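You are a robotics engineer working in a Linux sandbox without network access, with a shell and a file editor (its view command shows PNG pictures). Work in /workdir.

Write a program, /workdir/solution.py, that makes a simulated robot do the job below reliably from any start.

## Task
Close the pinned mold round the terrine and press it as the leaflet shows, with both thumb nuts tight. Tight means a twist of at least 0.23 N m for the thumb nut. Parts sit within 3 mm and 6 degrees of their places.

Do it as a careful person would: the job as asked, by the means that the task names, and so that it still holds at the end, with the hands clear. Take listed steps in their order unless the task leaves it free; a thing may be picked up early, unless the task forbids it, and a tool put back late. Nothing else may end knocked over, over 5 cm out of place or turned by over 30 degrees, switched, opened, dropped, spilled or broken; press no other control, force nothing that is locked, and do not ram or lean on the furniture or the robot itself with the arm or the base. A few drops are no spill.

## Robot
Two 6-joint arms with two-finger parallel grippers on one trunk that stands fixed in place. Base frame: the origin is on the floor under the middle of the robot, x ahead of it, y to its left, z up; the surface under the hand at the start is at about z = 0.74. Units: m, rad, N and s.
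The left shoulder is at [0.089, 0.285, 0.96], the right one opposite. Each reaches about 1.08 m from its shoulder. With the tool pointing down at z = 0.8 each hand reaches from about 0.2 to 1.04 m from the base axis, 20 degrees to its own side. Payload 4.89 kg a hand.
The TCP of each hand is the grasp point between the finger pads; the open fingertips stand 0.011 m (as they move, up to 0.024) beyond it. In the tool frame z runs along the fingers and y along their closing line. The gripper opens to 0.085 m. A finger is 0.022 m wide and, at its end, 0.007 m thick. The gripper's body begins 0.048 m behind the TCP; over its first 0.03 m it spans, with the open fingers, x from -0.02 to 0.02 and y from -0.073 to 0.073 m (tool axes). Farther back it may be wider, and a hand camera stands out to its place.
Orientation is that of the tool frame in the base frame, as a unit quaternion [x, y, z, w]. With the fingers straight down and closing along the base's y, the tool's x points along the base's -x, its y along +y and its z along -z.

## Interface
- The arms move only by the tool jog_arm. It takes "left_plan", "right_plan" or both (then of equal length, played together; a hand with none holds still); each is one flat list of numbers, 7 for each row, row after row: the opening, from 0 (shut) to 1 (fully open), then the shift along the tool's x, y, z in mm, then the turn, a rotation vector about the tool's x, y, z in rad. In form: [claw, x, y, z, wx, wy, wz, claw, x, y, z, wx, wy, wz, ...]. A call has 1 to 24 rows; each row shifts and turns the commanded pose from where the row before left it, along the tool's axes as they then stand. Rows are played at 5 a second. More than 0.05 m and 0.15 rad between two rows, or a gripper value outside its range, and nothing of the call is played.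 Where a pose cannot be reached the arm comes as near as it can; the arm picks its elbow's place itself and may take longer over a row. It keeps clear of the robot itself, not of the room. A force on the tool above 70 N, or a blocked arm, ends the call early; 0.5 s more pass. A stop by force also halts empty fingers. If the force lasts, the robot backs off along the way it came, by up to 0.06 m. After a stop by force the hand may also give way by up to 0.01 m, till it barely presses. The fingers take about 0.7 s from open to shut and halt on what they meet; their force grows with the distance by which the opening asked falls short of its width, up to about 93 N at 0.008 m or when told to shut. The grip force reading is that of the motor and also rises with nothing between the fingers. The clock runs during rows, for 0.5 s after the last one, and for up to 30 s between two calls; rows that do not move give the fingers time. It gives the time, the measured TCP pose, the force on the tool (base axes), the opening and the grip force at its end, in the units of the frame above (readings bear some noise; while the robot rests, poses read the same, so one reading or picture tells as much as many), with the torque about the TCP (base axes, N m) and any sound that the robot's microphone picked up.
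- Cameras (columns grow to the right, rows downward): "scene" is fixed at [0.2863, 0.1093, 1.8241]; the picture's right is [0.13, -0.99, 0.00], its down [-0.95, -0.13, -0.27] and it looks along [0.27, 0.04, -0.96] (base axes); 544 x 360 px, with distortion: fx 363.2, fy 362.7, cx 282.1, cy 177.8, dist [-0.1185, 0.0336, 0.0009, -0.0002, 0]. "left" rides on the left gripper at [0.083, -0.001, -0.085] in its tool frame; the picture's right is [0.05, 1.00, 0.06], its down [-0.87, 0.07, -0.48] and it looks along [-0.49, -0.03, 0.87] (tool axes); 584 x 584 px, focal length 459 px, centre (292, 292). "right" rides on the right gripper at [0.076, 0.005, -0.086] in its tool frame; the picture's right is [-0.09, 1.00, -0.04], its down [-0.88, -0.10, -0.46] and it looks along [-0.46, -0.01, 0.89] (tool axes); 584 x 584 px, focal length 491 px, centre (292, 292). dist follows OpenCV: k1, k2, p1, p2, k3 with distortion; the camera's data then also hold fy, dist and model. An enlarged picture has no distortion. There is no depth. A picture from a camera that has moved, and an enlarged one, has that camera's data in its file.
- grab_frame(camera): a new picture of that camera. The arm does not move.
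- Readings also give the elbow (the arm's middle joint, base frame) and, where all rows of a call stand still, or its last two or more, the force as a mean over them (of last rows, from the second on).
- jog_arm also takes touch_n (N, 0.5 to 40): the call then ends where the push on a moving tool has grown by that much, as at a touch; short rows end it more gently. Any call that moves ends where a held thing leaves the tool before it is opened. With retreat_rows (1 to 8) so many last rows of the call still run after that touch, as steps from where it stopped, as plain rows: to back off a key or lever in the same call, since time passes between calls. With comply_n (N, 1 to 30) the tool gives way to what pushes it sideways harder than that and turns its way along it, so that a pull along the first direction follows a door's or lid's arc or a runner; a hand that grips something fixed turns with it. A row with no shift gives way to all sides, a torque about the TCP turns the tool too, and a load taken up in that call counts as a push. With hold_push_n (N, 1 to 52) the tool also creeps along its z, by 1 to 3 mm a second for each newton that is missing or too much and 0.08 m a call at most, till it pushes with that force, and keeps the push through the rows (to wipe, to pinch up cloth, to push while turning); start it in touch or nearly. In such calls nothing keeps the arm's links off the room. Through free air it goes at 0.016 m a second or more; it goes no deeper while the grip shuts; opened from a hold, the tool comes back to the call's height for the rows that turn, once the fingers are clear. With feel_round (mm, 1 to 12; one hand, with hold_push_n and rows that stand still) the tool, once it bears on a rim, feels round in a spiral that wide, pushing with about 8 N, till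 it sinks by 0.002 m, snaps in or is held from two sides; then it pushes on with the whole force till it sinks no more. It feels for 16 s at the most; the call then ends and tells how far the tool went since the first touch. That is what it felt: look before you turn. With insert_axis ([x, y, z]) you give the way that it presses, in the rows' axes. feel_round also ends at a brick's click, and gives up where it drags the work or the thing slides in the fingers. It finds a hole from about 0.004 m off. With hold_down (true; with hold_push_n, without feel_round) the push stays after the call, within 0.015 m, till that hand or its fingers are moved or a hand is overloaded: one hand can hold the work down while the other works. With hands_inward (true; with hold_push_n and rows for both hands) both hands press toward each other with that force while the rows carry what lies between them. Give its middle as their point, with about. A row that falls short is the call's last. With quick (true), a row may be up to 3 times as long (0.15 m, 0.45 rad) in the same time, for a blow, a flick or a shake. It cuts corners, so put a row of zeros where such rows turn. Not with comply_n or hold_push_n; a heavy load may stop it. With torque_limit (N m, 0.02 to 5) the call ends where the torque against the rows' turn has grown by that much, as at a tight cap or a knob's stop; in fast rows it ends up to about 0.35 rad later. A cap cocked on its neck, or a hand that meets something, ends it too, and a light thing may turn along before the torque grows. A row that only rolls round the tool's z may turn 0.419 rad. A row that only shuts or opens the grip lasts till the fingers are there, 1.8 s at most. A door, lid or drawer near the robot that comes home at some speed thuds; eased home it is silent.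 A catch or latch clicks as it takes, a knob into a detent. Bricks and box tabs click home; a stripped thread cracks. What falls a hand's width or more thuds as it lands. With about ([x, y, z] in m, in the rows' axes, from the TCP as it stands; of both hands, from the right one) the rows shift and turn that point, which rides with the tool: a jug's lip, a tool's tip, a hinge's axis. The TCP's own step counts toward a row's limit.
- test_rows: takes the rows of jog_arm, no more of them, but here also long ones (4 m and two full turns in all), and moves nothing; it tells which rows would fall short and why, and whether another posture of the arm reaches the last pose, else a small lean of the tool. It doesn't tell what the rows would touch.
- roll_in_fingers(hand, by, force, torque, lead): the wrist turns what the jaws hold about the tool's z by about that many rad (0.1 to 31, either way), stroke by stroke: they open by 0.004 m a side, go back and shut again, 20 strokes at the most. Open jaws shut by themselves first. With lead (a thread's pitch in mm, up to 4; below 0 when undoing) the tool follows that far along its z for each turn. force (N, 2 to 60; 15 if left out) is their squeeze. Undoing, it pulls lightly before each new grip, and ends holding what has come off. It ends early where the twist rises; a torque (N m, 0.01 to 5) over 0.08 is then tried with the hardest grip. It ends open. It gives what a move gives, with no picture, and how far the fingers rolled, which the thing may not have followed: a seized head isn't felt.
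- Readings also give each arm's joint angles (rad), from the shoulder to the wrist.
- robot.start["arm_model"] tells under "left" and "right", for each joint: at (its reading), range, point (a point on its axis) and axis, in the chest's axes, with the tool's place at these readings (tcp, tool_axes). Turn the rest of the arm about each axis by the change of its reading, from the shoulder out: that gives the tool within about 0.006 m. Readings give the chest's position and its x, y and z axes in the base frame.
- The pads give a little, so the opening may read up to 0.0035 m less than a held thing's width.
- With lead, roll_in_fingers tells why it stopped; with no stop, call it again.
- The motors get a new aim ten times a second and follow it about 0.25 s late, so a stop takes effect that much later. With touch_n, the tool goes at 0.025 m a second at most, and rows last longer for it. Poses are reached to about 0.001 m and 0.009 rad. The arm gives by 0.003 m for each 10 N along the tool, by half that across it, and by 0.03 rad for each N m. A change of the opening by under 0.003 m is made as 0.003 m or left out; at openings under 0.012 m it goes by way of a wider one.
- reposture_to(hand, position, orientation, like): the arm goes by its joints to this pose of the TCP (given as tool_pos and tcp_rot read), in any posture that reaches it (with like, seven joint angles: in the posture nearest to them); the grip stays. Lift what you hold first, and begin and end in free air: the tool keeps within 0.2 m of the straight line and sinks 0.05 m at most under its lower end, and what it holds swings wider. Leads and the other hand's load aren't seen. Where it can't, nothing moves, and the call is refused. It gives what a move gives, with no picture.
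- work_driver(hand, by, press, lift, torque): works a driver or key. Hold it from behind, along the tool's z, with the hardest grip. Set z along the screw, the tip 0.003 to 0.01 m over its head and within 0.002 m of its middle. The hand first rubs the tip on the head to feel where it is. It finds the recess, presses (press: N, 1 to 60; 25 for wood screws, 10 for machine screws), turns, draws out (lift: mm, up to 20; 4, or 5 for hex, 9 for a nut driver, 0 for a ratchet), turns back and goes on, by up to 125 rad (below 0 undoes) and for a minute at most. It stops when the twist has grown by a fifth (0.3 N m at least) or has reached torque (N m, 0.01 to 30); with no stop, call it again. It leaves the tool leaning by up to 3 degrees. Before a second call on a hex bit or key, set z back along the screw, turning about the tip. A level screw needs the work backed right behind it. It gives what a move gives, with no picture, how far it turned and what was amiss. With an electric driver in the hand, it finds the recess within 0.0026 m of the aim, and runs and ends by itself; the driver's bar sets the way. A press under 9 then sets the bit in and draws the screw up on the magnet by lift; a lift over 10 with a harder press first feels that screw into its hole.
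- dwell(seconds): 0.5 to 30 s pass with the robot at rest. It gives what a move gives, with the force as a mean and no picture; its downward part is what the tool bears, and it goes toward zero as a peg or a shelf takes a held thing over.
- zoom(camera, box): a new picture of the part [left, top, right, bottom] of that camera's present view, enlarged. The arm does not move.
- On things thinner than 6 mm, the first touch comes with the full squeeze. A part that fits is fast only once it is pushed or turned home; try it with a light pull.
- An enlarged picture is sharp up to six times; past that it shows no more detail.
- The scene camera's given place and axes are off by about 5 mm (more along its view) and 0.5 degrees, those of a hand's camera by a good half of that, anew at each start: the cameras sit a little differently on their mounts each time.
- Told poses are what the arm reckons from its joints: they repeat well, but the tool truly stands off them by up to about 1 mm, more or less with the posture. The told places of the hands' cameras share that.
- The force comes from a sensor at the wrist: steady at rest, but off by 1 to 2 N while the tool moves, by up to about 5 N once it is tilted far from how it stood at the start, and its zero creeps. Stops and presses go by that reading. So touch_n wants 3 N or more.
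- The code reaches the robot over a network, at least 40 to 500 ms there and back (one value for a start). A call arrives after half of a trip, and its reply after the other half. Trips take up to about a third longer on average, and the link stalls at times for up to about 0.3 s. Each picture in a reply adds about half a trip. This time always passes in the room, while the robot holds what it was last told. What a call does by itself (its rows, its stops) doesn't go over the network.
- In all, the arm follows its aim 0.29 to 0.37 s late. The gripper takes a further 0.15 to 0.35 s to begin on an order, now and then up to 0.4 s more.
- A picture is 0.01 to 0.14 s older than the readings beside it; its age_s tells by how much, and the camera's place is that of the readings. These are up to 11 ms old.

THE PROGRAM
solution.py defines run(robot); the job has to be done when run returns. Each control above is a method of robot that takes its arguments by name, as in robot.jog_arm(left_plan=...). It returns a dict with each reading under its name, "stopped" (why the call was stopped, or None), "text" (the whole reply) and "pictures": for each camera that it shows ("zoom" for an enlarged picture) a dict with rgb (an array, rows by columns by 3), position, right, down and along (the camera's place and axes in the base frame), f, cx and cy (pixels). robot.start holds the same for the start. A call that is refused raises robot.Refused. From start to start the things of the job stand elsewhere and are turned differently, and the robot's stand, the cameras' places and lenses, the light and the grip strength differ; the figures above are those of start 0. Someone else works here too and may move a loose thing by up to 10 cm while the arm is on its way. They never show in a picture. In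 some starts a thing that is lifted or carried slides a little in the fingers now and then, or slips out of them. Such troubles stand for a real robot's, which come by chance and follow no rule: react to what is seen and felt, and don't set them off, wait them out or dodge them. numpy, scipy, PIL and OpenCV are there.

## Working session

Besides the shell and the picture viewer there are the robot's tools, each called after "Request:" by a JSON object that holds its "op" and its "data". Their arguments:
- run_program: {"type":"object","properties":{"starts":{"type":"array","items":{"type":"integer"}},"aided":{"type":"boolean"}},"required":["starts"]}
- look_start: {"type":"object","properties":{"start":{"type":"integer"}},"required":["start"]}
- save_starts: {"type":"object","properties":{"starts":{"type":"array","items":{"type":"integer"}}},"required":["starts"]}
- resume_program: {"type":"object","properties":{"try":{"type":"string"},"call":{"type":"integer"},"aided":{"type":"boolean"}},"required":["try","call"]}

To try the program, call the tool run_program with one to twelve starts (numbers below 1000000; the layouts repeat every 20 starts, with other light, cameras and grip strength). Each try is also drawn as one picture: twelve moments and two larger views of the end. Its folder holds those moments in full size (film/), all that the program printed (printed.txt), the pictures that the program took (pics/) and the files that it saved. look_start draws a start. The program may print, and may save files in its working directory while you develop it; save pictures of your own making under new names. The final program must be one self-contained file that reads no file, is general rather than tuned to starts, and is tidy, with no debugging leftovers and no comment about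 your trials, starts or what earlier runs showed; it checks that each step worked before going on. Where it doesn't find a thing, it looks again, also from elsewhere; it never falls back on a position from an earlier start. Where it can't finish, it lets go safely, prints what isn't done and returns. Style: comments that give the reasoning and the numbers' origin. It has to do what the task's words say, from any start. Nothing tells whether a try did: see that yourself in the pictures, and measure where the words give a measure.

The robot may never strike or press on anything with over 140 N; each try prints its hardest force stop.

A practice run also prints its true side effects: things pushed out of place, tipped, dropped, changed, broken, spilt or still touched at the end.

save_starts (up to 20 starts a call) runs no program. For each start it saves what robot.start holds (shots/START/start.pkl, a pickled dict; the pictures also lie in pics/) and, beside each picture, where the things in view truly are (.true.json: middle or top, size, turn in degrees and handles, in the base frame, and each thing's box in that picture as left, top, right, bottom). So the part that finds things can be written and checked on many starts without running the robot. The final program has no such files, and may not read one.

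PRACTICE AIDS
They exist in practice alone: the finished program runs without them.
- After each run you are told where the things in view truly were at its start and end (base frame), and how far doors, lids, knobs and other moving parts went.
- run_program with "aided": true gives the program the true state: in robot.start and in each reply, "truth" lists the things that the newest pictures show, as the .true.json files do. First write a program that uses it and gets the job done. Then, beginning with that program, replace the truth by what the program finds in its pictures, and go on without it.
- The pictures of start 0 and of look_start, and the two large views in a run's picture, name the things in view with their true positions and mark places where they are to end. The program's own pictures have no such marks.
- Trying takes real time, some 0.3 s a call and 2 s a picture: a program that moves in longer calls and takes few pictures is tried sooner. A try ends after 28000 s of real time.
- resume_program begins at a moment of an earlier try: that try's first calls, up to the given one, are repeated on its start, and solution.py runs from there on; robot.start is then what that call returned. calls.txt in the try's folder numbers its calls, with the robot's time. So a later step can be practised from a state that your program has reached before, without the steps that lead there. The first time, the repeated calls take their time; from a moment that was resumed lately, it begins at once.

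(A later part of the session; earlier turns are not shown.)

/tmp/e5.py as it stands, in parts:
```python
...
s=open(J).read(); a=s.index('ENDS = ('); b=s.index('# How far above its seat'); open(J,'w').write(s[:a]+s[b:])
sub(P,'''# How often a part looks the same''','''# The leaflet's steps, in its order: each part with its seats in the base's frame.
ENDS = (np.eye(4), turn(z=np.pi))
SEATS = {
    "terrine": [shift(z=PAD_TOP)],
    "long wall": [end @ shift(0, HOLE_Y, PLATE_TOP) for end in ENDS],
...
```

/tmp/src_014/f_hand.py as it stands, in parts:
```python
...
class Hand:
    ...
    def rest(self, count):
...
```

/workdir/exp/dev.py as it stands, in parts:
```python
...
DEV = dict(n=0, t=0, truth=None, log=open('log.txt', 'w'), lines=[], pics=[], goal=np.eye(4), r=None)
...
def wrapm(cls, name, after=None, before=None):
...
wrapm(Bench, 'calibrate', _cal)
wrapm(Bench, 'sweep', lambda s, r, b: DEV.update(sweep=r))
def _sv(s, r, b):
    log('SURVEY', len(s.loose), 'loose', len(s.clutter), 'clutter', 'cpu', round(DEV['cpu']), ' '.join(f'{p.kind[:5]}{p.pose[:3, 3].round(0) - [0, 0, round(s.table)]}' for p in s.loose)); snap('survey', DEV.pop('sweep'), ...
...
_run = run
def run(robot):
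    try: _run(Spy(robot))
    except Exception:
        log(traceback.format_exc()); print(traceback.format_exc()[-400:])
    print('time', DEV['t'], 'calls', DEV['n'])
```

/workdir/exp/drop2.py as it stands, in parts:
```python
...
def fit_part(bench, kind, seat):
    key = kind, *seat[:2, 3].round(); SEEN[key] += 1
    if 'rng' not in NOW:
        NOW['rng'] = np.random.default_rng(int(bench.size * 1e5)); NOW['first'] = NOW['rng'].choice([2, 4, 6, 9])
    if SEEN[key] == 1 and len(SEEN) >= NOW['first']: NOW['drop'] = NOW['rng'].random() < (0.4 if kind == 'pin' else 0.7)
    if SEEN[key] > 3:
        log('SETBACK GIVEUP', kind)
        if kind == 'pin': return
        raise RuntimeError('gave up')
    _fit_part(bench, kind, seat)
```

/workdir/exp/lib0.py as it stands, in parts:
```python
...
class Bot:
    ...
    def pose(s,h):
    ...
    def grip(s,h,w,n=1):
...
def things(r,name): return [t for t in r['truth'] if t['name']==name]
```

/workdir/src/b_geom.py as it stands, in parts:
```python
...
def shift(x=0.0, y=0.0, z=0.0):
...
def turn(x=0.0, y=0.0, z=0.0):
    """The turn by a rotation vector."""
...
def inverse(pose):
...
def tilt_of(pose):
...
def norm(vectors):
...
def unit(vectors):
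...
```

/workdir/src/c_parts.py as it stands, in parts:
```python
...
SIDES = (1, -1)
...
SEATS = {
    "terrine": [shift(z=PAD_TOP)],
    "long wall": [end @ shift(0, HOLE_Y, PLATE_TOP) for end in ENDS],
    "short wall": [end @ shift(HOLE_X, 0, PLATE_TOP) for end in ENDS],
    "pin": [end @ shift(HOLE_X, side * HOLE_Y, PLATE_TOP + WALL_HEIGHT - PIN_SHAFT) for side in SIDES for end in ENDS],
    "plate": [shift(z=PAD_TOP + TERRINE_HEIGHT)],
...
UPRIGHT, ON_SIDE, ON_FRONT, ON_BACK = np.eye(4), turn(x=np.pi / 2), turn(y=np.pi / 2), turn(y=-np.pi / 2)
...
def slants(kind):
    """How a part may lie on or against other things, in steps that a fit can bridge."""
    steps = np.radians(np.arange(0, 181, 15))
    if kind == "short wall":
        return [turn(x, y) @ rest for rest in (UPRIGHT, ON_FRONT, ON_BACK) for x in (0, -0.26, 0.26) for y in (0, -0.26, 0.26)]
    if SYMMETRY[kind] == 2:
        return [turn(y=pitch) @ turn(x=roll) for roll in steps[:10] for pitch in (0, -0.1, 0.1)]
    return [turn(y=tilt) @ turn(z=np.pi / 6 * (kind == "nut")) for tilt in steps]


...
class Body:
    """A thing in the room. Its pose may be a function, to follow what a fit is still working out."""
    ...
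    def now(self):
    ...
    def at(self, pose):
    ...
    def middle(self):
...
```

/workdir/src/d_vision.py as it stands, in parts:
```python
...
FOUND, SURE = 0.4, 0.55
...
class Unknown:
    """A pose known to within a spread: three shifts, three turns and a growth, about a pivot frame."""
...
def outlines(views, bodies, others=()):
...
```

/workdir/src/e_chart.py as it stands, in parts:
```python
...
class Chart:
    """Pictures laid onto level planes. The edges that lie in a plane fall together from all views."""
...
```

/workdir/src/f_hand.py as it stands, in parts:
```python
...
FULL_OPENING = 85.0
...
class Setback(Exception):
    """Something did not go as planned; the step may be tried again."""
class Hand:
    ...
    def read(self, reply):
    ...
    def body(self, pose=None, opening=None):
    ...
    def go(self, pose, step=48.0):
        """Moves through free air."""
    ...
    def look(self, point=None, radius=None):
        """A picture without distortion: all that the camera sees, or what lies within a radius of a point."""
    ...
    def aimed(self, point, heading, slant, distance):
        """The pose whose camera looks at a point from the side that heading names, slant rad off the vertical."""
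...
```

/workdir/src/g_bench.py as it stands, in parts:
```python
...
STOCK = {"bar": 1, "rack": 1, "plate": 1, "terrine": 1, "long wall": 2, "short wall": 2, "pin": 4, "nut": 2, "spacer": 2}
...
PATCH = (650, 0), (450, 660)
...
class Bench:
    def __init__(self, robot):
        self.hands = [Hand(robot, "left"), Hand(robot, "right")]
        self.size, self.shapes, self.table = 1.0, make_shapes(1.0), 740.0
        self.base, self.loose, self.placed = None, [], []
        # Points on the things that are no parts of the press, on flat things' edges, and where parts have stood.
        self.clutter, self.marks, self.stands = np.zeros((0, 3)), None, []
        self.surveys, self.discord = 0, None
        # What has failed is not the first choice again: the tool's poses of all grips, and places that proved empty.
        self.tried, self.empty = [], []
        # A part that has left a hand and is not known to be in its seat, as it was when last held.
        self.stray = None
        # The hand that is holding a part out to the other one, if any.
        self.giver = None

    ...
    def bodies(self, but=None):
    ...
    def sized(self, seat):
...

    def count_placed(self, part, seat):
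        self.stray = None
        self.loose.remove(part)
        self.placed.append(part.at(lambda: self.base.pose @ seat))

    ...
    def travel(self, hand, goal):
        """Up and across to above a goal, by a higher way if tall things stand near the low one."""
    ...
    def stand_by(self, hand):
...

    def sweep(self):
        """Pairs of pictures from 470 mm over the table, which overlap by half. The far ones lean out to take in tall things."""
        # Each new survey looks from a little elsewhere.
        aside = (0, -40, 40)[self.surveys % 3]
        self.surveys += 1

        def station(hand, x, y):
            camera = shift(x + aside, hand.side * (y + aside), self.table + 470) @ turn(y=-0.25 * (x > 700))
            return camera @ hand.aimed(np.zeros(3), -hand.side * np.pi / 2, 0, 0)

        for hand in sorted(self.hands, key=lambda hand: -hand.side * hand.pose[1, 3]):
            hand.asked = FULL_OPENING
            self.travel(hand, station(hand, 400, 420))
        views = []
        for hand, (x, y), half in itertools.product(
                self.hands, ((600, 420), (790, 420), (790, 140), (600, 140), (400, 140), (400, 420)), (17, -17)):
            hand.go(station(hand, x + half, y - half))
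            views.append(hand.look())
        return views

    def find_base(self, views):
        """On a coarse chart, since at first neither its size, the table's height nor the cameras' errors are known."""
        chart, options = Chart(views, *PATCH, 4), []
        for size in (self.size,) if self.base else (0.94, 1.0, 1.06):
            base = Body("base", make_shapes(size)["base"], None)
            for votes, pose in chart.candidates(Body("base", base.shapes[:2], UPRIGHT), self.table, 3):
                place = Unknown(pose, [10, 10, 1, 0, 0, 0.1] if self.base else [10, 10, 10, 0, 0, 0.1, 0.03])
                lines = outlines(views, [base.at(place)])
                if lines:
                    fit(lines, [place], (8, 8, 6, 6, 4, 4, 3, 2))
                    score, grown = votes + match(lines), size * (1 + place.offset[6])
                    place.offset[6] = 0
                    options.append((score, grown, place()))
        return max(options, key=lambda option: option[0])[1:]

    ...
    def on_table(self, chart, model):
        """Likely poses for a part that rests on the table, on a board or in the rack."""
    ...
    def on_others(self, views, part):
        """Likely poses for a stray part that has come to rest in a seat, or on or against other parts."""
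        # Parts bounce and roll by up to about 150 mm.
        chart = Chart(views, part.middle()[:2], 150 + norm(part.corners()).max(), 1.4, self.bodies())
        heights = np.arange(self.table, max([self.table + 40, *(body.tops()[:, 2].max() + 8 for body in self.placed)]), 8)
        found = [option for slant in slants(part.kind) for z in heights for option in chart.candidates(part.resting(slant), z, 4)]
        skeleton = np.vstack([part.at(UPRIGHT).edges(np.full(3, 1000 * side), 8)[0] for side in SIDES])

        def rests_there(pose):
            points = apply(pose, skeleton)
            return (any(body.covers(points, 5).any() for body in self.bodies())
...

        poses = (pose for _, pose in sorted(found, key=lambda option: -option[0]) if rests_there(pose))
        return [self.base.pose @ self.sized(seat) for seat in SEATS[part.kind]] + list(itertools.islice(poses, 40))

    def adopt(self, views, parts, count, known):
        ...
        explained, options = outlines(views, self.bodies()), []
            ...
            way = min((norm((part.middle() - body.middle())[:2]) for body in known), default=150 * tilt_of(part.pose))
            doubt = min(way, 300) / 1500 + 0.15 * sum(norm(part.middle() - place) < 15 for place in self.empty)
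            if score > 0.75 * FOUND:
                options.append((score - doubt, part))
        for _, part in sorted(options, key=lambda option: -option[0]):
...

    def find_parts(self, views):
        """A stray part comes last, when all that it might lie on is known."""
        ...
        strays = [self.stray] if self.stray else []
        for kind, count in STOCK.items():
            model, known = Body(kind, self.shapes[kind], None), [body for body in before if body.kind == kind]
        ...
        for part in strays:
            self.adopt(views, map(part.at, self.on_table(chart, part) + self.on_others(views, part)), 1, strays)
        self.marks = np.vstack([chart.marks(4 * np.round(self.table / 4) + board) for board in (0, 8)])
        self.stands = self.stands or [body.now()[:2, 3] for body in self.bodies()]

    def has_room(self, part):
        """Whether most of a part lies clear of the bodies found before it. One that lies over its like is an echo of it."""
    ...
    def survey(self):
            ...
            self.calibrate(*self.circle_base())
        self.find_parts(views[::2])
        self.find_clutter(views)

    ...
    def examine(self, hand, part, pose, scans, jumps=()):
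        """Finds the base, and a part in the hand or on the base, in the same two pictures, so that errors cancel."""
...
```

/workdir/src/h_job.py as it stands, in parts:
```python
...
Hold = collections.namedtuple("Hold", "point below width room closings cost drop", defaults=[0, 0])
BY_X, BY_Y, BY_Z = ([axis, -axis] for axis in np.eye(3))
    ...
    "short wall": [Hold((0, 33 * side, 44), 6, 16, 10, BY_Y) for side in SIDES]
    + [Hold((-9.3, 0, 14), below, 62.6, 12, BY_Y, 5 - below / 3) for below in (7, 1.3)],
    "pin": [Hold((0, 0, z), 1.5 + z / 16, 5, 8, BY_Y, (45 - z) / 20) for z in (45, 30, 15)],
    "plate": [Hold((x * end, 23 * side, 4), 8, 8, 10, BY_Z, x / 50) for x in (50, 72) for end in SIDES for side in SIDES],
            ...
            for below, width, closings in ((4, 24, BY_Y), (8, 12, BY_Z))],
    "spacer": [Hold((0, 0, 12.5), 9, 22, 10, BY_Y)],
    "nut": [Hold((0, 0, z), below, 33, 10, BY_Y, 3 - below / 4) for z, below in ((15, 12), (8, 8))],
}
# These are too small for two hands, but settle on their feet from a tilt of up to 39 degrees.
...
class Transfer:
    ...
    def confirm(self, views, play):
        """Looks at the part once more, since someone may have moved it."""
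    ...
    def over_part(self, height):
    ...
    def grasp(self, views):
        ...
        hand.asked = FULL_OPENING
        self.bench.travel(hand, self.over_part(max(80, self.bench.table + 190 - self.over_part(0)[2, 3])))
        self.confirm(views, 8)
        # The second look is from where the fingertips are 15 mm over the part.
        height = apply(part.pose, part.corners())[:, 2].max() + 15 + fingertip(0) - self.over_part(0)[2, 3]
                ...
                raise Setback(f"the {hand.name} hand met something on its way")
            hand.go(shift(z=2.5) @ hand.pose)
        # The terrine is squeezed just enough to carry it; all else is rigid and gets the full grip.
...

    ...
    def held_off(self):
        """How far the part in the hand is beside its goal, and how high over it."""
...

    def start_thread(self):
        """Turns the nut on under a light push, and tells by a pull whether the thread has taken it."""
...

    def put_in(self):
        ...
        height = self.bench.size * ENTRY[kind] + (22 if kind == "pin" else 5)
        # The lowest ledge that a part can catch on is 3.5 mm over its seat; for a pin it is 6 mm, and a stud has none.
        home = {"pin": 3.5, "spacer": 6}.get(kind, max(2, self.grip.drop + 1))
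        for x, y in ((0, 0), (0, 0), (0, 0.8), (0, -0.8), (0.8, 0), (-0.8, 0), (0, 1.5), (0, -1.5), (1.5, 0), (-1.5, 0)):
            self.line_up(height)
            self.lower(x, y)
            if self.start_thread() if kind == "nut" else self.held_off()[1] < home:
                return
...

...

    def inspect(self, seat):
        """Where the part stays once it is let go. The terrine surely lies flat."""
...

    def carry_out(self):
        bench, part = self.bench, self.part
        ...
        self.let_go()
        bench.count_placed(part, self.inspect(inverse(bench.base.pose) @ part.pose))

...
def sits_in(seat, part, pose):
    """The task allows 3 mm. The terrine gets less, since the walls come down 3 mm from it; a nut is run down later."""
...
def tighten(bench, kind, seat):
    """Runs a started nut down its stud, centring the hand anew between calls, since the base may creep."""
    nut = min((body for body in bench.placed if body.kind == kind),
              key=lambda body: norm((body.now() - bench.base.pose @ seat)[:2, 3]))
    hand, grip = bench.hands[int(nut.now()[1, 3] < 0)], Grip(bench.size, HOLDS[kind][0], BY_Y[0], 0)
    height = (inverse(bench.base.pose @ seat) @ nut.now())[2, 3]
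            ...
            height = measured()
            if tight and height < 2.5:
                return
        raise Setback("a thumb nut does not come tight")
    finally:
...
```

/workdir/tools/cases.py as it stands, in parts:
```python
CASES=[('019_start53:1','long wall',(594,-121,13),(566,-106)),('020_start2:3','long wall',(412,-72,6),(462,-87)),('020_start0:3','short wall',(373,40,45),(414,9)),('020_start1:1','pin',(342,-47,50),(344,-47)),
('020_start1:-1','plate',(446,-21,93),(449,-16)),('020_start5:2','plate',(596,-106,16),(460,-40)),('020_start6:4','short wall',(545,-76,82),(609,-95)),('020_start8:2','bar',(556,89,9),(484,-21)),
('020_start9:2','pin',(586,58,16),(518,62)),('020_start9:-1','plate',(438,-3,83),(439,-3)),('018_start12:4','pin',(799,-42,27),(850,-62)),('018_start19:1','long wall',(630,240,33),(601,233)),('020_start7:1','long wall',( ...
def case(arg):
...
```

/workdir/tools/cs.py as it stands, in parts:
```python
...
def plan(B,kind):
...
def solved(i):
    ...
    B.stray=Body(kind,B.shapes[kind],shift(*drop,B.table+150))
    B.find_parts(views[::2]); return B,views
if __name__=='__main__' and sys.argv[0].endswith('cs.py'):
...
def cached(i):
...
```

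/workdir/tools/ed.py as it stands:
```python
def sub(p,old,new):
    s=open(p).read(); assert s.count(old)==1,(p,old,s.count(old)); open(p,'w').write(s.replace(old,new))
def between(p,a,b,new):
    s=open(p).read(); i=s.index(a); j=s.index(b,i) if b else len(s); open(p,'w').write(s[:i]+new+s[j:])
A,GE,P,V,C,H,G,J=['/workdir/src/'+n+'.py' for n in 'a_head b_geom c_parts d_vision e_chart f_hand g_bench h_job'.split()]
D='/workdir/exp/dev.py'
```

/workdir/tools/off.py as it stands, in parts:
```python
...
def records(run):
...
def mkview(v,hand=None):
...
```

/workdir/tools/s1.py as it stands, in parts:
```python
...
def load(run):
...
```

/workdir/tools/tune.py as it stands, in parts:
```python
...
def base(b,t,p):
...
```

```bash
cd /workdir && export OMP_NUM_THREADS=1 OPENBLAS_NUM_THREADS=1; sed -i "s/(530,153,8),(480,47))\]/(530,153,8),(480,47)),\n('021_start7:-3','short wall',(523,126,14),(565,21)),('021_start7:-2','short wall',(523,126,14),(565,21)),('021_start2:-3','short wall',(523,-5,47),(486,4)),('021_start5:-1','nut',(722,63,15),(600,0)),('021_start1:-1','spacer',(343,-8,132),(330,-8))]/" tools/cases.py
python3 - <<'E'
exec(open('tools/ed.py').read())
sub(P,"""        return [turn(x, y) @ rest for rest in (UPRIGHT, ON_FRONT, ON_BACK) for x in (0, -0.26, 0.26) for y in (0, -0.26, 0.26)]
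""","""        rests, tilts = (UPRIGHT, ON_FRONT, ON_BACK, ON_SIDE, inverse(ON_SIDE)), (0, -0.26, 0.26)
        return [turn(x, y) @ rest for rest in rests for x in tilts for y in tilts]
""")
sub(J,"""    + [Hold((-9.3, 0, 14), below, 62.6, 12, BY_Y, 5 - below / 3) for below in (7, 1.3)],
""","""    + [Hold((0, 34 * side, 46.5), 4, 31, 8, BY_Z, 3) for side in SIDES]
    + [Hold((-9.3, 0, 14), below, 62.6, 12, BY_Y, 5 - below / 3) for below in (7, 1.3)],
""")
sub(J,"""    "spacer": [Hold((0, 0, 12.5), 9, 22, 10, BY_Y)],
    "nut": [Hold((0, 0, z), below, 33, 10, BY_Y, 3 - below / 4) for z, below in ((15, 12), (8, 8))],
""","""    "spacer": [Hold((0, 0, 12.5), 9, 22, 10, BY_Y), Hold((0, 0, 6), 6, 12, 8, BY_Z, 2)],
    "nut": [Hold((0, 0, 15), 12, 33, 10, BY_Y), Hold((0, 0, 8), 8, 33, 10, BY_Y, 1), Hold((0, 0, 8.5), 8, 17, 8, BY_Z, 2)],
""")
E
cat > /tmp/w.py <<'E'
exec(open('/workdir/tools/cs.py').read())
_m=match; LAST={}
def match(l):
    m=_m(l)
    if l: LAST[l[0].body]=(round(m,2),len(l))
    return m
_a=Bench.adopt
def adopt(s,views,parts,count,known):
    parts=list(parts); starts=[p.middle() for p in parts]; _a(s,views,parts,count,known)
    if len(parts)>60:
        for j in sorted(range(len(parts)),key=lambda j:-LAST.get(parts[j],(0,))[0])[:6]: p=parts[j]; print('  ',j,len(parts),(p.middle()-[0,0,s.table]).round(),p.pose[2,:3].round(2),LAST[p])
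        near=[(j,(starts[j]-[0,0,s.table]).round(),parts[j].pose[2,:3].round(1),LAST.get(parts[j])) for j in range(len(parts)) if norm(starts[j][:2]-true[:2])<12]; print('  near',near[:4])
Bench.adopt=adopt
for i in map(int,sys.argv[1:]):
    true=CASES[i][2]; B=cached(i); p=B.loose[-1]; B.loose=[q for q in B.loose if q is p or q.kind!=p.kind]; t0=time.time(); print(i,p.kind,true,p.middle().round(),plan(B,p.kind),round(time.time()-t0),flush=True)
E
(timeout 560 python3 /tmp/w.py 2 15 16 > /tmp/c0.txt 2>&1 &) ; timeout 560 python3 /tmp/w.py 13 14 17 2>&1 | tail -30; sleep 20; cat /tmp/c0.txt | tail -30
```

```text
   19 82 [ 909. -614.   16.] [-1.    0.08 -0.05] (0.71, 2)
   5 82 [381.  79.  39.] [ 0. -0.  1.] (0.64, 3)
   14 82 [ 985. -617.    9.] [-0.97 -0.01 -0.23] (0.63, 2)
   17 82 [1016. -463.   20.] [-1.    0.02 -0.06] (0.6, 2)
   18 82 [1059. -608.   19.] [-0.98  0.04 -0.18] (0.59, 1)
   53 82 [523. 127.  13.] [ 0.97 -0.01  0.24] (0.55, 3)
  near [(10, array([525., 127.,  10.]), array([-1. , -0. ,  0.1]), (0.41, 3)), (15, array([522., 130.,  18.]), array([-1. ,  0.1,  0. ]), (0.47, 3)), (20, array([525., 127.,  10.]), array([1. , 0.1, 0.2]), (0.49, 3)), (25, array([525., 127.,  18.]), array([ 1. , -0. ,  0.1]), (0.44, 3))]
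13 short wall (523, 126, 14) [523. 127. 751.] give l0>76 at[  0 -35  46] c0.7 then r10>10 at[ 6 35 57] c0 1
   5 82 [381.  79.  39.] [-0. -0.  1.] (0.81, 2)
   11 82 [1022. -466.   10.] [-1.   -0.04 -0.05] (0.74, 1)
   15 82 [1019. -465.   17.] [-0.99 -0.12 -0.06] (0.66, 1)
   17 82 [1037. -472.   16.] [-1.    0.08  0.03] (0.49, 1)
   24 82 [1019. -466.    7.] [ 0.99 -0.14  0.09] (0.48, 1)
   25 82 [1025. -469.   20.] [ 1.   -0.07  0.03] (0.45, 1)
  near []
14 short wall (523, 126, 14) [1022. -466.  746.] detour 648 None 2
   20 62 [311.  -8. 127.] [ 0. -0.  1.] (0.89, 1)
   18 62 [ 865. -241.   21.] [-0.98 -0.    0.18] (0.74, 2)
   12 62 [ 868. -221.   13.] [-0.99 -0.01 -0.17] (0.71, 2)
   10 62 [ 872. -146.   16.] [-0.98 -0.    0.2 ] (0.69, 3)
   15 62 [ 872. -125.   22.] [-0.98 -0.    0.2 ] (0.66, 3)
   24 62 [343.  -8. 130.] [-1.    0.   -0.01] (0.63, 3)
  near [(22, array([345., -10., 133.]), array([-1. , -0. ,  0.1]), (0.44, 3)), (23, array([345., -10., 133.]), array([-1. , -0. , -0.3]), (0.48, 3)), (24, array([345.,  -7., 132.]), array([-1.,  0., -0.]), (0.63, 3))]
17 spacer (343, -8, 132) [343.  -8. 882.] detour 54 l1>60 at[0 0 6] c0.3 tilt 90 4
   18 82 [ 705. -560.   18.] [-0.96  0.06 -0.27] (0.64, 1)
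   19 82 [ 896. -554.   15.] [-1.   -0.01  0.09] (0.55, 1)
   5 82 [543. 170.  41.] [ 0. -0.  1.] (0.54, 3)
   13 82 [ 975. -552.    8.] [-0.97 -0.11  0.23] (0.52, 1)
   14 82 [ 257. -364.   11.] [-1.   -0.06 -0.02] (0.51, 2)
   16 82 [ 632. -564.   20.] [-0.96 -0.05  0.26] (0.46, 1)
  near [(29, array([379.,  40.,  17.]), array([ 1. ,  0.1, -0.1]), (0.41, 4))]
2 short wall (373, 40, 45) [433.  71. 821.] give l0>76 at[-10   0  15] c0 then r10>10 at[ 6 35 57] c0 1
   11 82 [ 396. -134.    2.] [-0.99 -0.15  0.03] (0.59, 6)
   10 82 [ 562. -173.    2.] [-0.99  0.11  0.02] (0.48, 6)
   42 82 [ 563. -172.    7.] [-1.   -0.07  0.03] (0.48, 6)
   44 82 [426. -24.   6.] [-1.   -0.05  0.07] (0.47, 4)
   57 82 [524.  -9.  45.] [ 0.23  0.97 -0.03] (0.46, 4)
   14 82 [ 565. -161.    2.] [-1.   -0.08  0.  ] (0.45, 6)
  near [(40, array([516.,  -7.,  39.]), array([0., 0., 1.]), (0.19, 4)), (48, array([523., -16.,  46.]), array([-0.3,  1. ,  0. ]), (0.29, 4)), (49, array([523., -13.,  55.]), array([ 0.1,  1. , -0.1]), (0.37, 4)), (57, array([526.,  -7.,  45.]), array([ 0.2,  1. , -0. ]), (0.46, 4))]
15 short wall (523, -5, 47) [ 396. -134.  749.] give r9>88 at[-9  0 13] c0 then l10>10 at[ 6 32 52] c0 1
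   17 72 [ 838. -198.   23.] [-0.87  0.49  0.06] (0.66, 2)
   10 72 [721.  64.  15.] [-0.82  0.57 -0.  ] (0.61, 4)
   39 72 [721.  64.  15.] [-0.82  0.57 -0.  ] (0.61, 4)
   15 72 [ 855. -189.   25.] [-0.86  0.5   0.07] (0.59, 2)
   67 72 [721.  63.  16.] [-0.85  0.51  0.09] (0.52, 4)
   18 72 [ 858. -115.   23.] [-0.87  0.5   0.05] (0.47, 3)
  near [(0, array([721.,  62.,   8.]), array([ 0., -0.,  1.]), (0.3, 4)), (6, array([724.,  60.,  16.]), array([-0., -0.,  1.]), (0.26, 4)), (10, array([721.,  65.,  15.]), array([-0.8,  0.6, -0. ]), (0.61, 4)), (20, array([721.,  65.,   8.]), array([-0.,  0., -1.]), (0.31, 4))]
16 nut (722, 63, 15) [721.  64. 750.] detour 156 l0>4 at[0 0 8] c2 tilt 90 2
```

```bash
cd /workdir && export OMP_NUM_THREADS=1 OPENBLAS_NUM_THREADS=1; python3 - <<'E'
exec(open('tools/ed.py').read())
# inspect
between(J,"    def inspect(self","    def carry_out(",'''    def inspect(self):
        """Where the part stays once it is let go. All but a nut should sink to their seats, and the terrine surely lies flat."""
        kind, left = self.part.kind, inverse(self.bench.base.pose) @ self.part.pose
        if kind != "nut":
            left[2, 3] = self.goal[2, 3]
        scans = [{0: play, 1: play, 5: play / 150} for play in (2, 6)]
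        if kind == "terrine":
            guess = Unknown(self.goal, [3, 3, 0.3, 0, 0, 0.05])
        else:
            guess, scans = Unknown(left, [1.5, 1.5, 2, 0.02, 0.02, 0.02]), scans + [{0: 2, 1: 2, 2: 6}]
        stays = self.bench.examine(self.hand, self.part, guess, scans)
        if not sits_in(self.goal, self.part, stays):
            raise Setback(f"the {kind} did not stay in its place")
        return stays

''')
sub(J,"bench.count_placed(part, self.inspect(inverse(bench.base.pose) @ part.pose))","bench.count_placed(part, self.inspect())")
sub(J,"hand.go(shift(z=2.5) @ hand.pose)","hand.go(shift(z=0.7) @ hand.pose)")
# side look
sub(J,"""        self.bench.travel(hand, self.over_part(max(80, self.bench.table + 190 - self.over_part(0)[2, 3])))
        self.confirm(views, 8)
""","""        above = self.over_part(max(80, self.bench.table + 190 - self.over_part(0)[2, 3]))
        if tilt_of(part.pose) > 0.09:
            # How high a fallen part lies shows only with a look from the side.
            aside = shift(*90 * unit(above[:2, 1]))
            self.bench.travel(hand, max(aside @ above, inverse(aside) @ above, key=hand.reaches))
            views.append(hand.look())
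        self.bench.travel(hand, above)
        self.confirm(views, 8)
""")
# home
sub(J,"""        # The lowest ledge that a part can catch on is 3.5 mm over its seat; for a pin it is 6 mm, and a stud has none.
        home = {"pin": 3.5, "spacer": 6}.get(kind, max(2, self.grip.drop + 1))
""","")
sub(J,"self.held_off()[1] < home:","self.is_home():")
sub(J,"""    def start_thread(self):""",'''    def is_home(self):
        """The lowest ledge that a part can catch on is 3.5 mm over its seat; for a pin it is 6 mm, and a stud has none."""
        ledge = {"pin": 3.5, "spacer": 6}.get(self.part.kind, 2)
        # Fingers that hold a part deeper than planned land that much sooner, and it slides down the rest.
        deeper = -(self.hand.load.pose @ self.grip.tool)[2, 3]
        return self.held_off()[1] < max(ledge, self.grip.drop + 1, self.grip.drop + 1 + deeper)

    def start_thread(self):''')
# jobs
sub(J,"""    nut = min((body for body in bench.placed if body.kind == kind),
              key=lambda body: norm((body.now() - bench.base.pose @ seat)[:2, 3]))
""","""    nut = bench.seated(kind, seat)
""")
sub(J,"""            if tight and height < 2.5:
                return""","""            if tight and height < 2.5:
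                bench.tight_nuts += 1
                return""")
between(J,"def run(robot):",None,'''def remaining(bench):
    """The steps that are still to do, in the leaflet's order."""
    seats = [(kind, bench.sized(seat)) for kind in SEATS for seat in SEATS[kind]]
    return ([(fit_part, kind, seat) for kind, seat in seats if not bench.seated(kind, seat)]
            + [(tighten, kind, seat) for kind, seat in seats if kind == "nut"][bench.tight_nuts:])


def run(robot):
    bench, setbacks, unsure = Bench(robot), collections.Counter(), True
    while remaining(bench) and setbacks[len(remaining(bench))] < 6:
        try:
            if unsure:
                bench.survey()
            work, kind, seat = remaining(bench)[0]
            work(bench, kind, seat)
            unsure = False
        except (Setback, robot.Refused) as trouble:
            print(f"Setback: {trouble}")
            setbacks[len(remaining(bench))] += 1
            unsure = True
    undone = [f"{'tighten' if work is tighten else 'fit'} {kind}" for work, kind, _ in remaining(bench)]
    print(f"Not done: {', '.join(undone)}" if undone else "The mold is closed and pressed, and both thumb nuts are tight.")
''')
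sub(G,"self.base, self.loose, self.placed = None, [], []","self.base, self.loose, self.placed, self.tight_nuts = None, [], [], 0")
sub(G,"""        self.surveys, self.discord = 0, None
""","""        self.surveys, self.first_views, self.discord = 0, [], None
""")
sub(G,"""    def count_placed(""",'''    def seated(self, kind, seat):
        """The part that has been put into a seat, if any."""
        return next((part for part in self.placed
                     if part.kind == kind and norm((part.now() - self.base.pose @ seat)[:2, 3]) < 10), None)

    def count_placed(''')
# survey
between(G,"    def sweep(self","    def find_base(",'''    def overhead(self, hand, x, y, height=470):
        """The pose whose camera looks down from over a place. Far out it leans, to take in tall things."""
        camera = shift(x, y, self.table + height) @ turn(y=-0.25 * (x > 700))
        return camera @ hand.aimed(np.zeros(3), -hand.side * np.pi / 2, 0, 0)

    def sweep(self):
        """Pairs of pictures of the whole table, which overlap by half."""
        # Each new survey looks from a little elsewhere.
        aside = (0, -40, 40)[self.surveys % 3]
        stations = np.add([(600, 420), (790, 420), (790, 140), (600, 140), (400, 140), (400, 420)], aside)
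        self.surveys += 1
        for hand in sorted(self.hands, key=lambda hand: -hand.side * hand.pose[1, 3]):
            hand.asked = FULL_OPENING
            self.travel(hand, self.overhead(hand, *stations[-1] * (1, hand.side)))
        views = []
        for hand, (x, y), half in itertools.product(self.hands, stations, (17, -17)):
            hand.go(self.overhead(hand, x + half, hand.side * (y - half)))
            views.append(hand.look())
        return views

    def circle_stray(self):
        """Closer pictures from four sides of the place where a part was lost."""
        x, y, _ = self.stray.middle()
        hand, views = self.hands[int(y < 0)], []
        for ahead, aside in ((90, 90), (90, -90), (-90, -90), (-90, 90)):
            self.travel(hand, self.overhead(hand, np.clip(x, 400, 740) + ahead, np.clip(y, -400, 400) + hand.side * aside, 400))
            views.append(hand.look())
        self.stand_by(hand)
        return views

''')
sub(G,"self.find_parts(views[::2])","self.find_parts(views[::2] + (self.circle_stray() if self.stray else []))")
between(G,"        poses = (pose for _, pose in sorted(found","    def adopt(",'''        poses, middles = [self.base.pose @ self.sized(seat) for seat in SEATS[part.kind]], []
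        for _, pose in sorted(found, key=lambda option: -option[0]):
            # A few guesses at each place do, so that other places get their turn.
            middle = part.at(pose).middle()
            if len(middles) < 50 and sum(norm((middle - other)[:2]) < 15 for other in middles) < 5 and rests_there(pose):
                poses.append(pose)
                middles.append(middle)
        return poses

''')
sub(G,"""            if score > 0.75 * FOUND:
""","""            # Where no part stood at first, edges that were there from the start belong to something else.
            if all(norm(part.pose[:2, 3] - stand) > 15 for stand in self.stands):
                doubt += max(match(outlines(self.first_views, [part], self.placed)) - 0.2, 0)
            if score > 0.75 * FOUND:
""")
between(G,"    def find_parts(","        for kind, count in STOCK.items():",'''    def knocked(self, views):
        """Until a short wall holds them, a falling part can push the terrine aside and throw the long walls over."""
        if any(part.kind == "short wall" for part in self.placed):
            return []
        return [part for part in self.placed
                if match(outlines(views, [part], self.bodies())) < FOUND / (2 if part.kind == "terrine" else 1)]

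    def find_parts(self, views):
        """Stray parts come last, when all that they might lie on is known."""
        chart, before, self.loose = Chart(views, *PATCH, 1.4), self.loose, []
        strays = self.knocked(views) + ([self.stray] if self.stray else [])
        self.placed = [part for part in self.placed if part not in strays]
''')
sub(G,"self.on_others(views, part)), 1, strays)","self.on_others(views, part)), 1, [part])")
sub(G,"""        self.stands = self.stands or [body.now()[:2, 3] for body in self.bodies()]
""","""        if not self.first_views:
            self.first_views, self.stands = views, [body.now()[:2, 3] for body in self.bodies()]
""")
sub('/workdir/tools/cs.py',"    B.find_parts(views[::2]); return B,views","    B.first_views=[mkview(v,[h for h in B.hands if h.name==v['h']][0]) for v in R[0]['views'][:24:2]]\n    B.find_parts(views[:24:2]+views[24:]); return B,views[:24]")
sub(D,"wrapm(Bench, 'sweep', lambda s, r, b: DEV.update(sweep=r))","wrapm(Bench, 'sweep', lambda s, r, b: DEV.update(sweep=r))\nwrapm(Bench, 'circle_stray', lambda s, r, b: DEV.update(sweep=DEV['sweep'] + r))")
E
rm /tmp/case*.pkl; (timeout 575 python3 tools/cs.py 15 2 > /tmp/c0.txt 2>&1 &) ; timeout 560 python3 tools/cs.py 14 13 0 2>&1 | tail -20; sleep 15; cat /tmp/c0.txt | tail -20
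```

```text
14 021_start7:-2 short wall (523, 126, 14) -> short [1022. -466.   10.] tilt 93 16 107s | detour 648 None 2s
13 021_start7:-3 short wall (523, 126, 14) -> short [426.  79.  90.] tilt 97 16 109s | give l16>87 at[-10   0  15] c0 then r10>10 at[  6 -35  57] c0 1s
0 019_start53:1 long wall (594, -121, 13) -> long  [ 594. -120.   13.] tilt 77 16 125s | give r13>90 at[-102    0   15] c0.3 then l0>0 at[ 0  0 56] c0 1s
15 021_start2:-3 short wall (523, -5, 47) -> short [524.  -9.  45.] tilt 92 16 238s | give l2>90 at[ 0 33 45] c0 then r10>10 at[  6 -32  52] c0 1s
2 020_start0:3 short wall (373, 40, 45) -> short [433.  71.  79.] tilt 76 16 116s | give l0>76 at[-10   0  15] c0 then r10>10 at[ 6 35 57] c0 1s
```

```bash
cd /workdir && export OMP_NUM_THREADS=1 OPENBLAS_NUM_THREADS=1; cat > tools/st.py <<'E'
"""Only the stray search on a case, with details."""
exec(open('/workdir/tools/cs.py').read())
import inspect, textwrap
src=textwrap.dedent(inspect.getsource(Bench.adopt) if False else open('/workdir/src/g_bench.py').read().split('    def adopt')[1].split('\n    def ')[0].join(['    def adopt','']))
src=src.replace("        if score > 0.75","        part.info=(round(score-doubt,2),round(score,2),round(doubt,2),len(lines))\n        if score > 0.75"); exec(src); Bench.adopt=adopt
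for i in map(int,sys.argv[1:]):
    arg,kind,true,drop=CASES[i]; B,views=case(arg); R=[x for x in records(arg.split(':')[0]) if x['tag']=='survey']; t0=time.time()
    B.stands=[p[:2,3] for k,p in R[0]['loose']]+[B.base.pose[:2,3]]
    B.loose=[p for p in B.loose if p.kind!=kind or any(k==kind and norm(q[:2,3]-p.pose[:2,3])<10 for k,q in R[0]['loose'])]
    B.first_views=[mkview(v,[h for h in B.hands if h.name==v['h']][0]) for v in R[0]['views'][:24:2]]
    views=views[:24:2]+views[24:]; p=Body(kind,B.shapes[kind],shift(*drop,B.table+150))
    parts=[p.at(q) for q in B.on_table(Chart(views,*PATCH,1.4),p)+B.on_others(views,p)]; B.adopt(views,parts,1,[p]); print(i,kind,true,round(time.time()-t0))
    order=sorted(range(len(parts)),key=lambda j:-parts[j].info[0]); shown=[]; n=0
    for j in order:
        q=parts[j]; m=(q.middle()-[0,0,B.table]).round(); ok=norm(m-true)<8
        if any(norm(m-s)<8 for s in shown) or not B.has_room(q) and q is not B.loose[-1] and norm(m-B.loose[-1].middle()+[0,0,B.table])>30: continue
        if ok or n<2: print('  ','TRUE' if ok else 'gh',j,m,q.pose[2,:3].round(2),*q.info,flush=True); n+=not ok; shown.append(m)
E
(timeout 575 python3 tools/st.py 2 6 > /tmp/c0.txt 2>&1 &) ; timeout 560 python3 tools/st.py 14 13 2>&1 | tail -20; sleep 15; cat /tmp/c0.txt | tail -20
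```

```text
14 short wall (523, 126, 14) 89
   gh 85 [480.  47. 110.] [-0.33  0.94  0.11] 0.24 0.3 0.06 4
   gh 51 [449.  52. 110.] [-0.27  0.95  0.12] 0.21 0.29 0.08 4
13 short wall (523, 126, 14) 86
   TRUE 52 [523. 127.  13.] [ 0.97 -0.01  0.24] 0.38 0.45 0.08 3
   gh 73 [426.  79.  90.] [-0.97  0.21 -0.12] 0.38 0.48 0.1 3
   gh 19 [ 909. -614.   16.] [-1.    0.08 -0.05] 0.36 0.56 0.2 2
   TRUE 42 [525. 128.  21.] [ 0.97 -0.03  0.22] 0.21 0.28 0.08 3
2 short wall (373, 40, 45) 90
   gh 49 [433.  71.  79.] [-0.97  0.    0.25] 0.29 0.33 0.04 4
   gh 52 [450.  82.  80.] [-1.   -0.   -0.03] 0.29 0.34 0.05 4
6 short wall (545, -76, 82) 86
   TRUE 42 [545. -76.  81.] [ 0.99 -0.07  0.1 ] 0.45 0.5 0.04 5
   gh 48 [551. -14.  81.] [-0.97  0.25  0.02] 0.38 0.44 0.07 4
   gh 76 [579. -56. 106.] [-0.01  1.    0.01] 0.29 0.33 0.03 3
```

```bash
cd /workdir && sed -i 's|min(way, 300) / 1500|min(way, 450) / 1500|' src/g_bench.py && sed -i 's/if SEEN\[key\] > 3/if SEEN[key] > 4/' exp/drop2.py && tools/build.sh exp/dev.py exp/drop2.py
```

```text
1814 solution.py
```

Request:
{"op": "run_program", "data": {"starts": [0,2,6,7], "aided": true}}

```text
start 0: the program ran to its end; ended at 2784 s after 1706 calls; force stops 0; side effects: none; picture: runs/022_start0/film.png
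truly, at the start (base frame, m): terrine press base middle [0.47, 0.104, 0.814], turned -139.0 degrees; pork terrine middle [0.623, -0.177, 0.77], turned 174.0 degrees; long mold wall middle [0.57, 0.409, 0.772], turned -79.0 degrees; long mold wall middle [0.609, 0.431, 0.772], turned -79.0 degrees; short mold wall middle [0.766, 0.391, 0.772], turned -98.0 degrees; short mold wall middle [0.501, 0.404, 0.772], turned -146.0 degrees; mold pin middle [0.825, 0.207, 0.791], turned -88.0 degrees; mold pin middle [0.827, 0.165, 0.791], turned -88.0 degrees; mold pin middle [0.829, 0.123, 0.791], turned -88.0 degrees; mold pin middle [0.831, 0.081, 0.791], turned -88.0 degrees; pressing plate middle [0.819, -0.198, 0.76], turned -78.0 degrees; press bar middle [0.717, 0.192, 0.746], turned -87.0 degrees; press spacer middle [0.709, -0.067, 0.746], turned 130.0 degrees; press spacer middle [0.949, -0.171, 0.746], turned -94.0 degrees; thumb nut middle [0.788, -0.013, 0.749], turned -125.0 degrees; thumb nut middle [0.8, 0.435, 0.749], turned -102.0 degrees
truly, at the end (base frame, m): terrine press base middle [0.47, 0.105, 0.814], turned -139.0 degrees; pork terrine middle [0.47, 0.104, 0.782], turned -139.0 degrees; long mold wall middle [0.493, 0.078, 0.783], turned -139.0 degrees; long mold wall middle [0.447, 0.131, 0.783], turned -139.0 degrees; short mold wall middle [0.395, 0.04, 0.783], turned -139.0 degrees; short mold wall middle [0.545, 0.171, 0.783], turned 41.0 degrees; mold pin middle [0.523, 0.199, 0.789], turned -81.0 degrees; mold pin middle [0.417, 0.011, 0.789], turned -137.0 degrees; mold pin middle [0.37, 0.065, 0.789], turned -109.0 degrees; mold pin middle [0.57, 0.145, 0.789], turned -61.0 degrees; pressing plate middle [0.471, 0.104, 0.827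], turned 41.0 degrees; press bar middle [0.47, 0.105, 0.853], turned -139.0 degrees; press spacer middle [0.37, 0.017, 0.866], turned -163.0 degrees; thumb nut middle [0.57, 0.193, 0.887], turned 27.0 degrees; thumb nut middle [0.67, -0.009, 0.757], turned 0.0 degrees; small yellow board middle [0.693, -0.312, 0.744], turned -69.0 degrees
Setback: test drop short wall
Setback: the short wall does not go in
Setback: test drop pin
Setback: test drop plate
Setback: the bar is not where it was
Setback: test drop spacer
Setback: test drop spacer
Setback: test drop nut
Setback: no nut was found that a hand can get at
Setback: no nut was found that a hand can get at
Setback: the left hand met something on its way
Setback: the left hand met something on its way
Traceback (most recent call last):
  File "solution.py", line 1783, in run
    try: _run(Spy(robot))
         ~~~~^^^^^^^^^^^^
  File "solution.py", line 1663, in run
    work(bench, kind, seat)
    ~~~~^^^^^^^^^^^^^^^^^^^
  File "solution.py", line 1813, in fit_part
    raise RuntimeError('gave up')
RuntimeError: gave up

time 2783.9 calls 1706

start 2: the program ran to its end; ended at 761 s after 468 calls; force stops 0; side effects: none; picture: runs/022_start2/film.png
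truly, at the start (base frame, m): terrine press base middle [0.493, -0.095, 0.815], turned -104.0 degrees; pork terrine middle [0.554, -0.38, 0.77], turned -68.0 degrees; long mold wall middle [0.563, 0.183, 0.776], turned -73.0 degrees; long mold wall middle [0.713, 0.174, 0.776], turned -106.0 degrees; short mold wall middle [0.993, 0.097, 0.776], turned -170.0 degrees; short mold wall middle [0.732, -0.009, 0.776], turned 60.0 degrees; mold pin middle [0.901, -0.092, 0.794], turned -121.0 degrees; mold pin middle [0.881, -0.124, 0.794], turned -121.0 degrees; mold pin middle [0.861, -0.157, 0.794], turned -121.0 degrees; mold pin middle [0.842, -0.189, 0.794], turned -121.0 degrees; pressing plate middle [0.823, -0.518, 0.765], turned 109.0 degrees; press bar middle [0.788, -0.138, 0.752], turned -106.0 degrees; press spacer middle [0.708, -0.139, 0.752], turned -31.0 degrees; press spacer middle [0.746, 0.099, 0.752], turned 19.0 degrees; thumb nut middle [0.651, -0.175, 0.755], turned -138.0 degrees; thumb nut middle [0.746, 0.146, 0.755], turned 6.0 degrees
truly, at the end (base frame, m): terrine press base middle [0.493, -0.095, 0.815], turned -104.0 degrees; pork terrine middle [0.491, -0.106, 0.785], turned -104.0 degrees; long mold wall middle [0.578, -0.116, 0.753], turned 76.0 degrees; long mold wall middle [0.462, -0.087, 0.786], turned -105.0 degrees; short mold wall middle [0.993, 0.097, 0.776], turned -170.0 degrees; short mold wall middle [0.528, -0.005, 0.784], turned 77.0 degrees; mold pin middle [0.901, -0.092, 0.794], turned -121.0 degrees; mold pin middle [0.881, -0.124, 0.794], turned -121.0 degrees; mold pin middle [0.842, -0.189, 0.794], turned -121.0 degrees; pressing plate middle [0.823, -0.518, 0.765], turned 109.0 degrees; press bar middle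 [0.788, -0.138, 0.752], turned -106.0 degrees; press spacer middle [0.708, -0.139, 0.752], turned -31.0 degrees; press spacer middle [0.746, 0.099, 0.752], turned 19.0 degrees; thumb nut middle [0.651, -0.175, 0.755], turned -138.0 degrees; thumb nut middle [0.746, 0.146, 0.755], turned 6.0 degrees; small yellow board middle [0.658, -0.426, 0.751], turned -92.0 degrees
Setback: the long wall slipped out of the fingers
Setback: test drop long wall
Setback: test drop short wall
Setback: the right hand met something on its way
Setback: the right hand met something on its way
Traceback (most recent call last):
  File "solution.py", line 1783, in run
    try: _run(Spy(robot))
         ~~~~^^^^^^^^^^^^
  File "solution.py", line 1663, in run
    work(bench, kind, seat)
    ~~~~^^^^^^^^^^^^^^^^^^^
  File "solution.py", line 1813, in fit_part
    raise RuntimeError('gave up')
RuntimeError: gave up

time 761.3 calls 468

start 6: the simulator could not run this start; take another

start 7: the program ran to its end; ended at 2000 s after 1311 calls; force stops 0; side effects: none; picture: runs/022_start7/film.png
truly, at the start (base frame, m): terrine press base middle [0.478, 0.06, 0.807], turned 169.0 degrees; pork terrine middle [0.574, -0.195, 0.765], turned -139.0 degrees; long mold wall middle [0.577, 0.282, 0.765], turned -97.0 degrees; long mold wall middle [0.629, 0.35, 0.765], turned -76.0 degrees; short mold wall middle [0.401, 0.244, 0.765], turned -7.0 degrees; short mold wall middle [0.755, 0.29, 0.765], turned -53.0 degrees; mold pin middle [0.793, 0.088, 0.784], turned -91.0 degrees; mold pin middle [0.791, 0.045, 0.784], turned -91.0 degrees; mold pin middle [0.79, 0.003, 0.784], turned -91.0 degrees; mold pin middle [0.789, -0.039, 0.784], turned -91.0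 degrees; pressing plate middle [0.757, -0.281, 0.752], turned -97.0 degrees; press bar middle [0.696, -0.004, 0.739], turned -74.0 degrees; press spacer middle [0.702, 0.234, 0.739], turned 15.0 degrees; press spacer middle [0.796, -0.166, 0.739], turned 175.0 degrees; thumb nut middle [0.826, 0.344, 0.741], turned -143.0 degrees; thumb nut middle [0.904, -0.32, 0.741], turned -118.0 degrees
truly, at the end (base frame, m): terrine press base middle [0.478, 0.06, 0.807], turned 169.0 degrees; long mold wall middle [0.471, 0.024, 0.776], turned 169.0 degrees; long mold wall middle [0.485, 0.095, 0.776], turned 169.0 degrees; short mold wall middle [0.576, 0.04, 0.776], turned -10.0 degrees; short mold wall middle [0.38, 0.078, 0.776], turned 169.0 degrees; mold pin middle [0.384, 0.114, 0.782], turned -102.0 degrees; mold pin middle [0.585, 0.075, 0.782], turned -63.0 degrees; mold pin middle [0.371, 0.044, 0.782], turned -70.0 degrees; mold pin middle [0.571, 0.004, 0.782], turned -73.0 degrees; pressing plate middle [0.478, 0.061, 0.82], turned -11.0 degrees; press bar middle [0.479, 0.059, 0.847], turned -11.0 degrees; press spacer middle [0.347, 0.085, 0.859], turned -23.0 degrees; press spacer middle [0.61, 0.035, 0.859], turned -170.0 degrees; thumb nut middle [0.369, 0.148, 0.748], turned 166.0 degrees; thumb nut middle [0.347, 0.085, 0.882], turned 94.0 degrees
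Setback: test drop plate
Setback: test drop bar
Setback: the bar does not go in
Setback: test drop spacer
Setback: the spacer is not where it was
Setback: test drop spacer
Setback: test drop nut
Setback: no nut was found that a hand can get at
Setback: no nut was found that a hand can get at
Setback: no nut was found that a hand can get at
Setback: no nut was found that a hand can get at
Traceback (most recent call last):
  File "solution.py", line 1783, in run
    try: _run(Spy(robot))
         ~~~~^^^^^^^^^^^^
  File "solution.py", line 1663, in run
    work(bench, kind, seat)
    ~~~~^^^^^^^^^^^^^^^^^^^
  File "solution.py", line 1813, in fit_part
    raise RuntimeError('gave up')
RuntimeError: gave up

time 1999.7 calls 1311
```

```bash
cd /workdir; ls runs | grep 022; ls runs/022_start6 2>/dev/null | head -5; tail -3 runs/022_start6/log.txt 2>/dev/null | cut -c1-200; python3 tools/sm.py 022_start0 022_start2 022_start7; grep -h "INSPECT long" runs/022_start*/log.txt | sed -e 's/  */ /g' -e 's/dbase.*OFF//' | cut -c1-150; grep -h SURVEY runs/022_start*/log.txt | sed 's/.*cpu \([0-9]*\).*/\1/' | tr '\n' ' '; free -m
```

```text
022_start0
022_start2
022_start6
022_start7
log.txt
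o065_cal.jpg
o067_rterrine.jpg
o069_rterrine.jpg
o077_mterrine.jpg
[1567.2 #877] SETBACK GIVEUP pin
[1567.2 #877] SETBACK GIVEUP pin
[1567.2 #877] SETBACK GIVEUP pin
022_start0 S16 terR...v lonL..v lonL.....v shoL10 <#148 test drop short wall> S13 shoL89 shoR20...v shoL10...v.v.v.v.v.v.v..v.v.v <#322 the short wall does not go in> S12 shoL10...v.v.v.v pinL..v pinL..v pinL (#482 thud) <#484 test drop pin> S9 pinL87 pinR...v pinL...v plaR (#627 thud) <#628 test drop plate> S7 plaL..v barL <#715 the bar is not where it was> S6 barL..v spaR (#811 thud) <#813 test drop spacer> S5 spaL20..v spaR10 (#908 thud) <#910 test drop spacer> S4 S4 spaL69 spaL..v nutL (#1084 thud) <#1085 test drop nut> S3 nutL..v S2 nutL90 <#1246 no nut was found that a hand can get at> S2 S2 nutL90 <#1384 no nut was found that a hand can get at> S2 S2 nutL57 <#1514 the left hand met something on its way> S2 S2 nutL57 <#1644 the left hand met something on its way> S2 <#1706 GIVEUP nut>
022_start2 S16 terR...v lonL <#95 the long wall slipped out of the fingers> S15 lonL...v lonL (#194 thud) <#195 test drop long wall> S14 shoR10 <#270 test drop short wall> S14 lonR90 <#337 the right hand met something on its way> S14 lonR90 <#407 the right hand met something on its way> S14 <#468 GIVEUP long wall>
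022_start7 S16 terR...v lonL...v lonL..v shoL10...v shoL10..v pinL...v pinL..v pinL..v pinR..v plaR (#274 thud) <#276 test drop plate> S7 barL <#351 test drop bar> S6 barL...v.v.v.v.v.v.v.v.v.v <#488 the bar does not go in> S6 barL90 barR..v spaL <#606 test drop spacer> S5 spaR <#674 the spacer is not where it was> S4 spaR <#748 test drop spacer> S4 nutL <#822 test drop nut> S3 nutR..v S2 <#961 no nut was found that a hand can get at> S2 S2 <#1061 no nut was found that a hand can get at> S2 S2 <#1161 no nut was found that a hand can get at> S2 S2 <#1261 no nut was found that a hand can get at> S2 <#1311 GIVEUP nut>
[ 181.7 #108] INSPECT long wall  [ 0. -0.6 -0.2] [-6. -0. 1.] lo223:0.77 ba224:0.85 lo197:0.76 ba665:0.74 [0.78, 0.78, 0.76, 0.76, 0.76]
[ 222.6 #137] INSPECT long wall  [ 0.4 0.2 -0.5] [ 3. 3. -2.] lo232:0.65 ba170:0.68 lo238:0.67 ba547:0.74 [0.73, 0.73, 0.66, 0.66, 0.66]
[ 311.8 #182] INSPECT long wall  [ 0.1 -1. -0.7] [-13. -1. -2.] lo177:0.71 ba300:0.85 lo141:0.69 ba612:0.69 [0.75, 0.75, 0.7, 0.68, 0.69]
[ 215.7 #110] INSPECT long wall  [0.4 0.6 0. ] [ 8. -3. -2.] lo216:0.73 ba279:0.84 lo111:0.89 ba614:0.68 [0.74, 0.74, 0.78, 0.78, 0.78]
[ 256.3 #133] INSPECT long wall  [ 0.2 -0.2 -0.7] [-1. 3. 2.] lo146:0.72 ba214:0.74 lo198:0.79 ba493:0.71 [0.72, 0.72, 0.76, 0.76, 0.76]
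[ 189.4 #110] INSPECT long wall  [ 0.4 0.7 -0.7] [13. 1. -2.] lo192:0.74 ba263:0.84 lo220:0.69 ba562:0.73 [0.77, 0.77, 0.72, 0.72, 0.7]
[ 223.8 #130] INSPECT long wall  [-0.3 0. -0.6] [13. 0. -3.] lo202:0.65 ba240:0.73 lo176:0.75 ba554:0.72 [0.73, 0.73, 0.7, 0.7, 0.65]
68 168 148 83 115 151 43 42 38 50 17 31 31 44 42 43 44 43 60 138 146 251 162 152 65 71 74 76 35 35 34 32 32 36 33 33 66 115 161 143 48 29 40 49 15 16 16 14 15 16 14 16                total        used        free      shared  buff/cache   available
Mem:            3983         361        1992          13        1888        3621
Swap:              0           0           0
```

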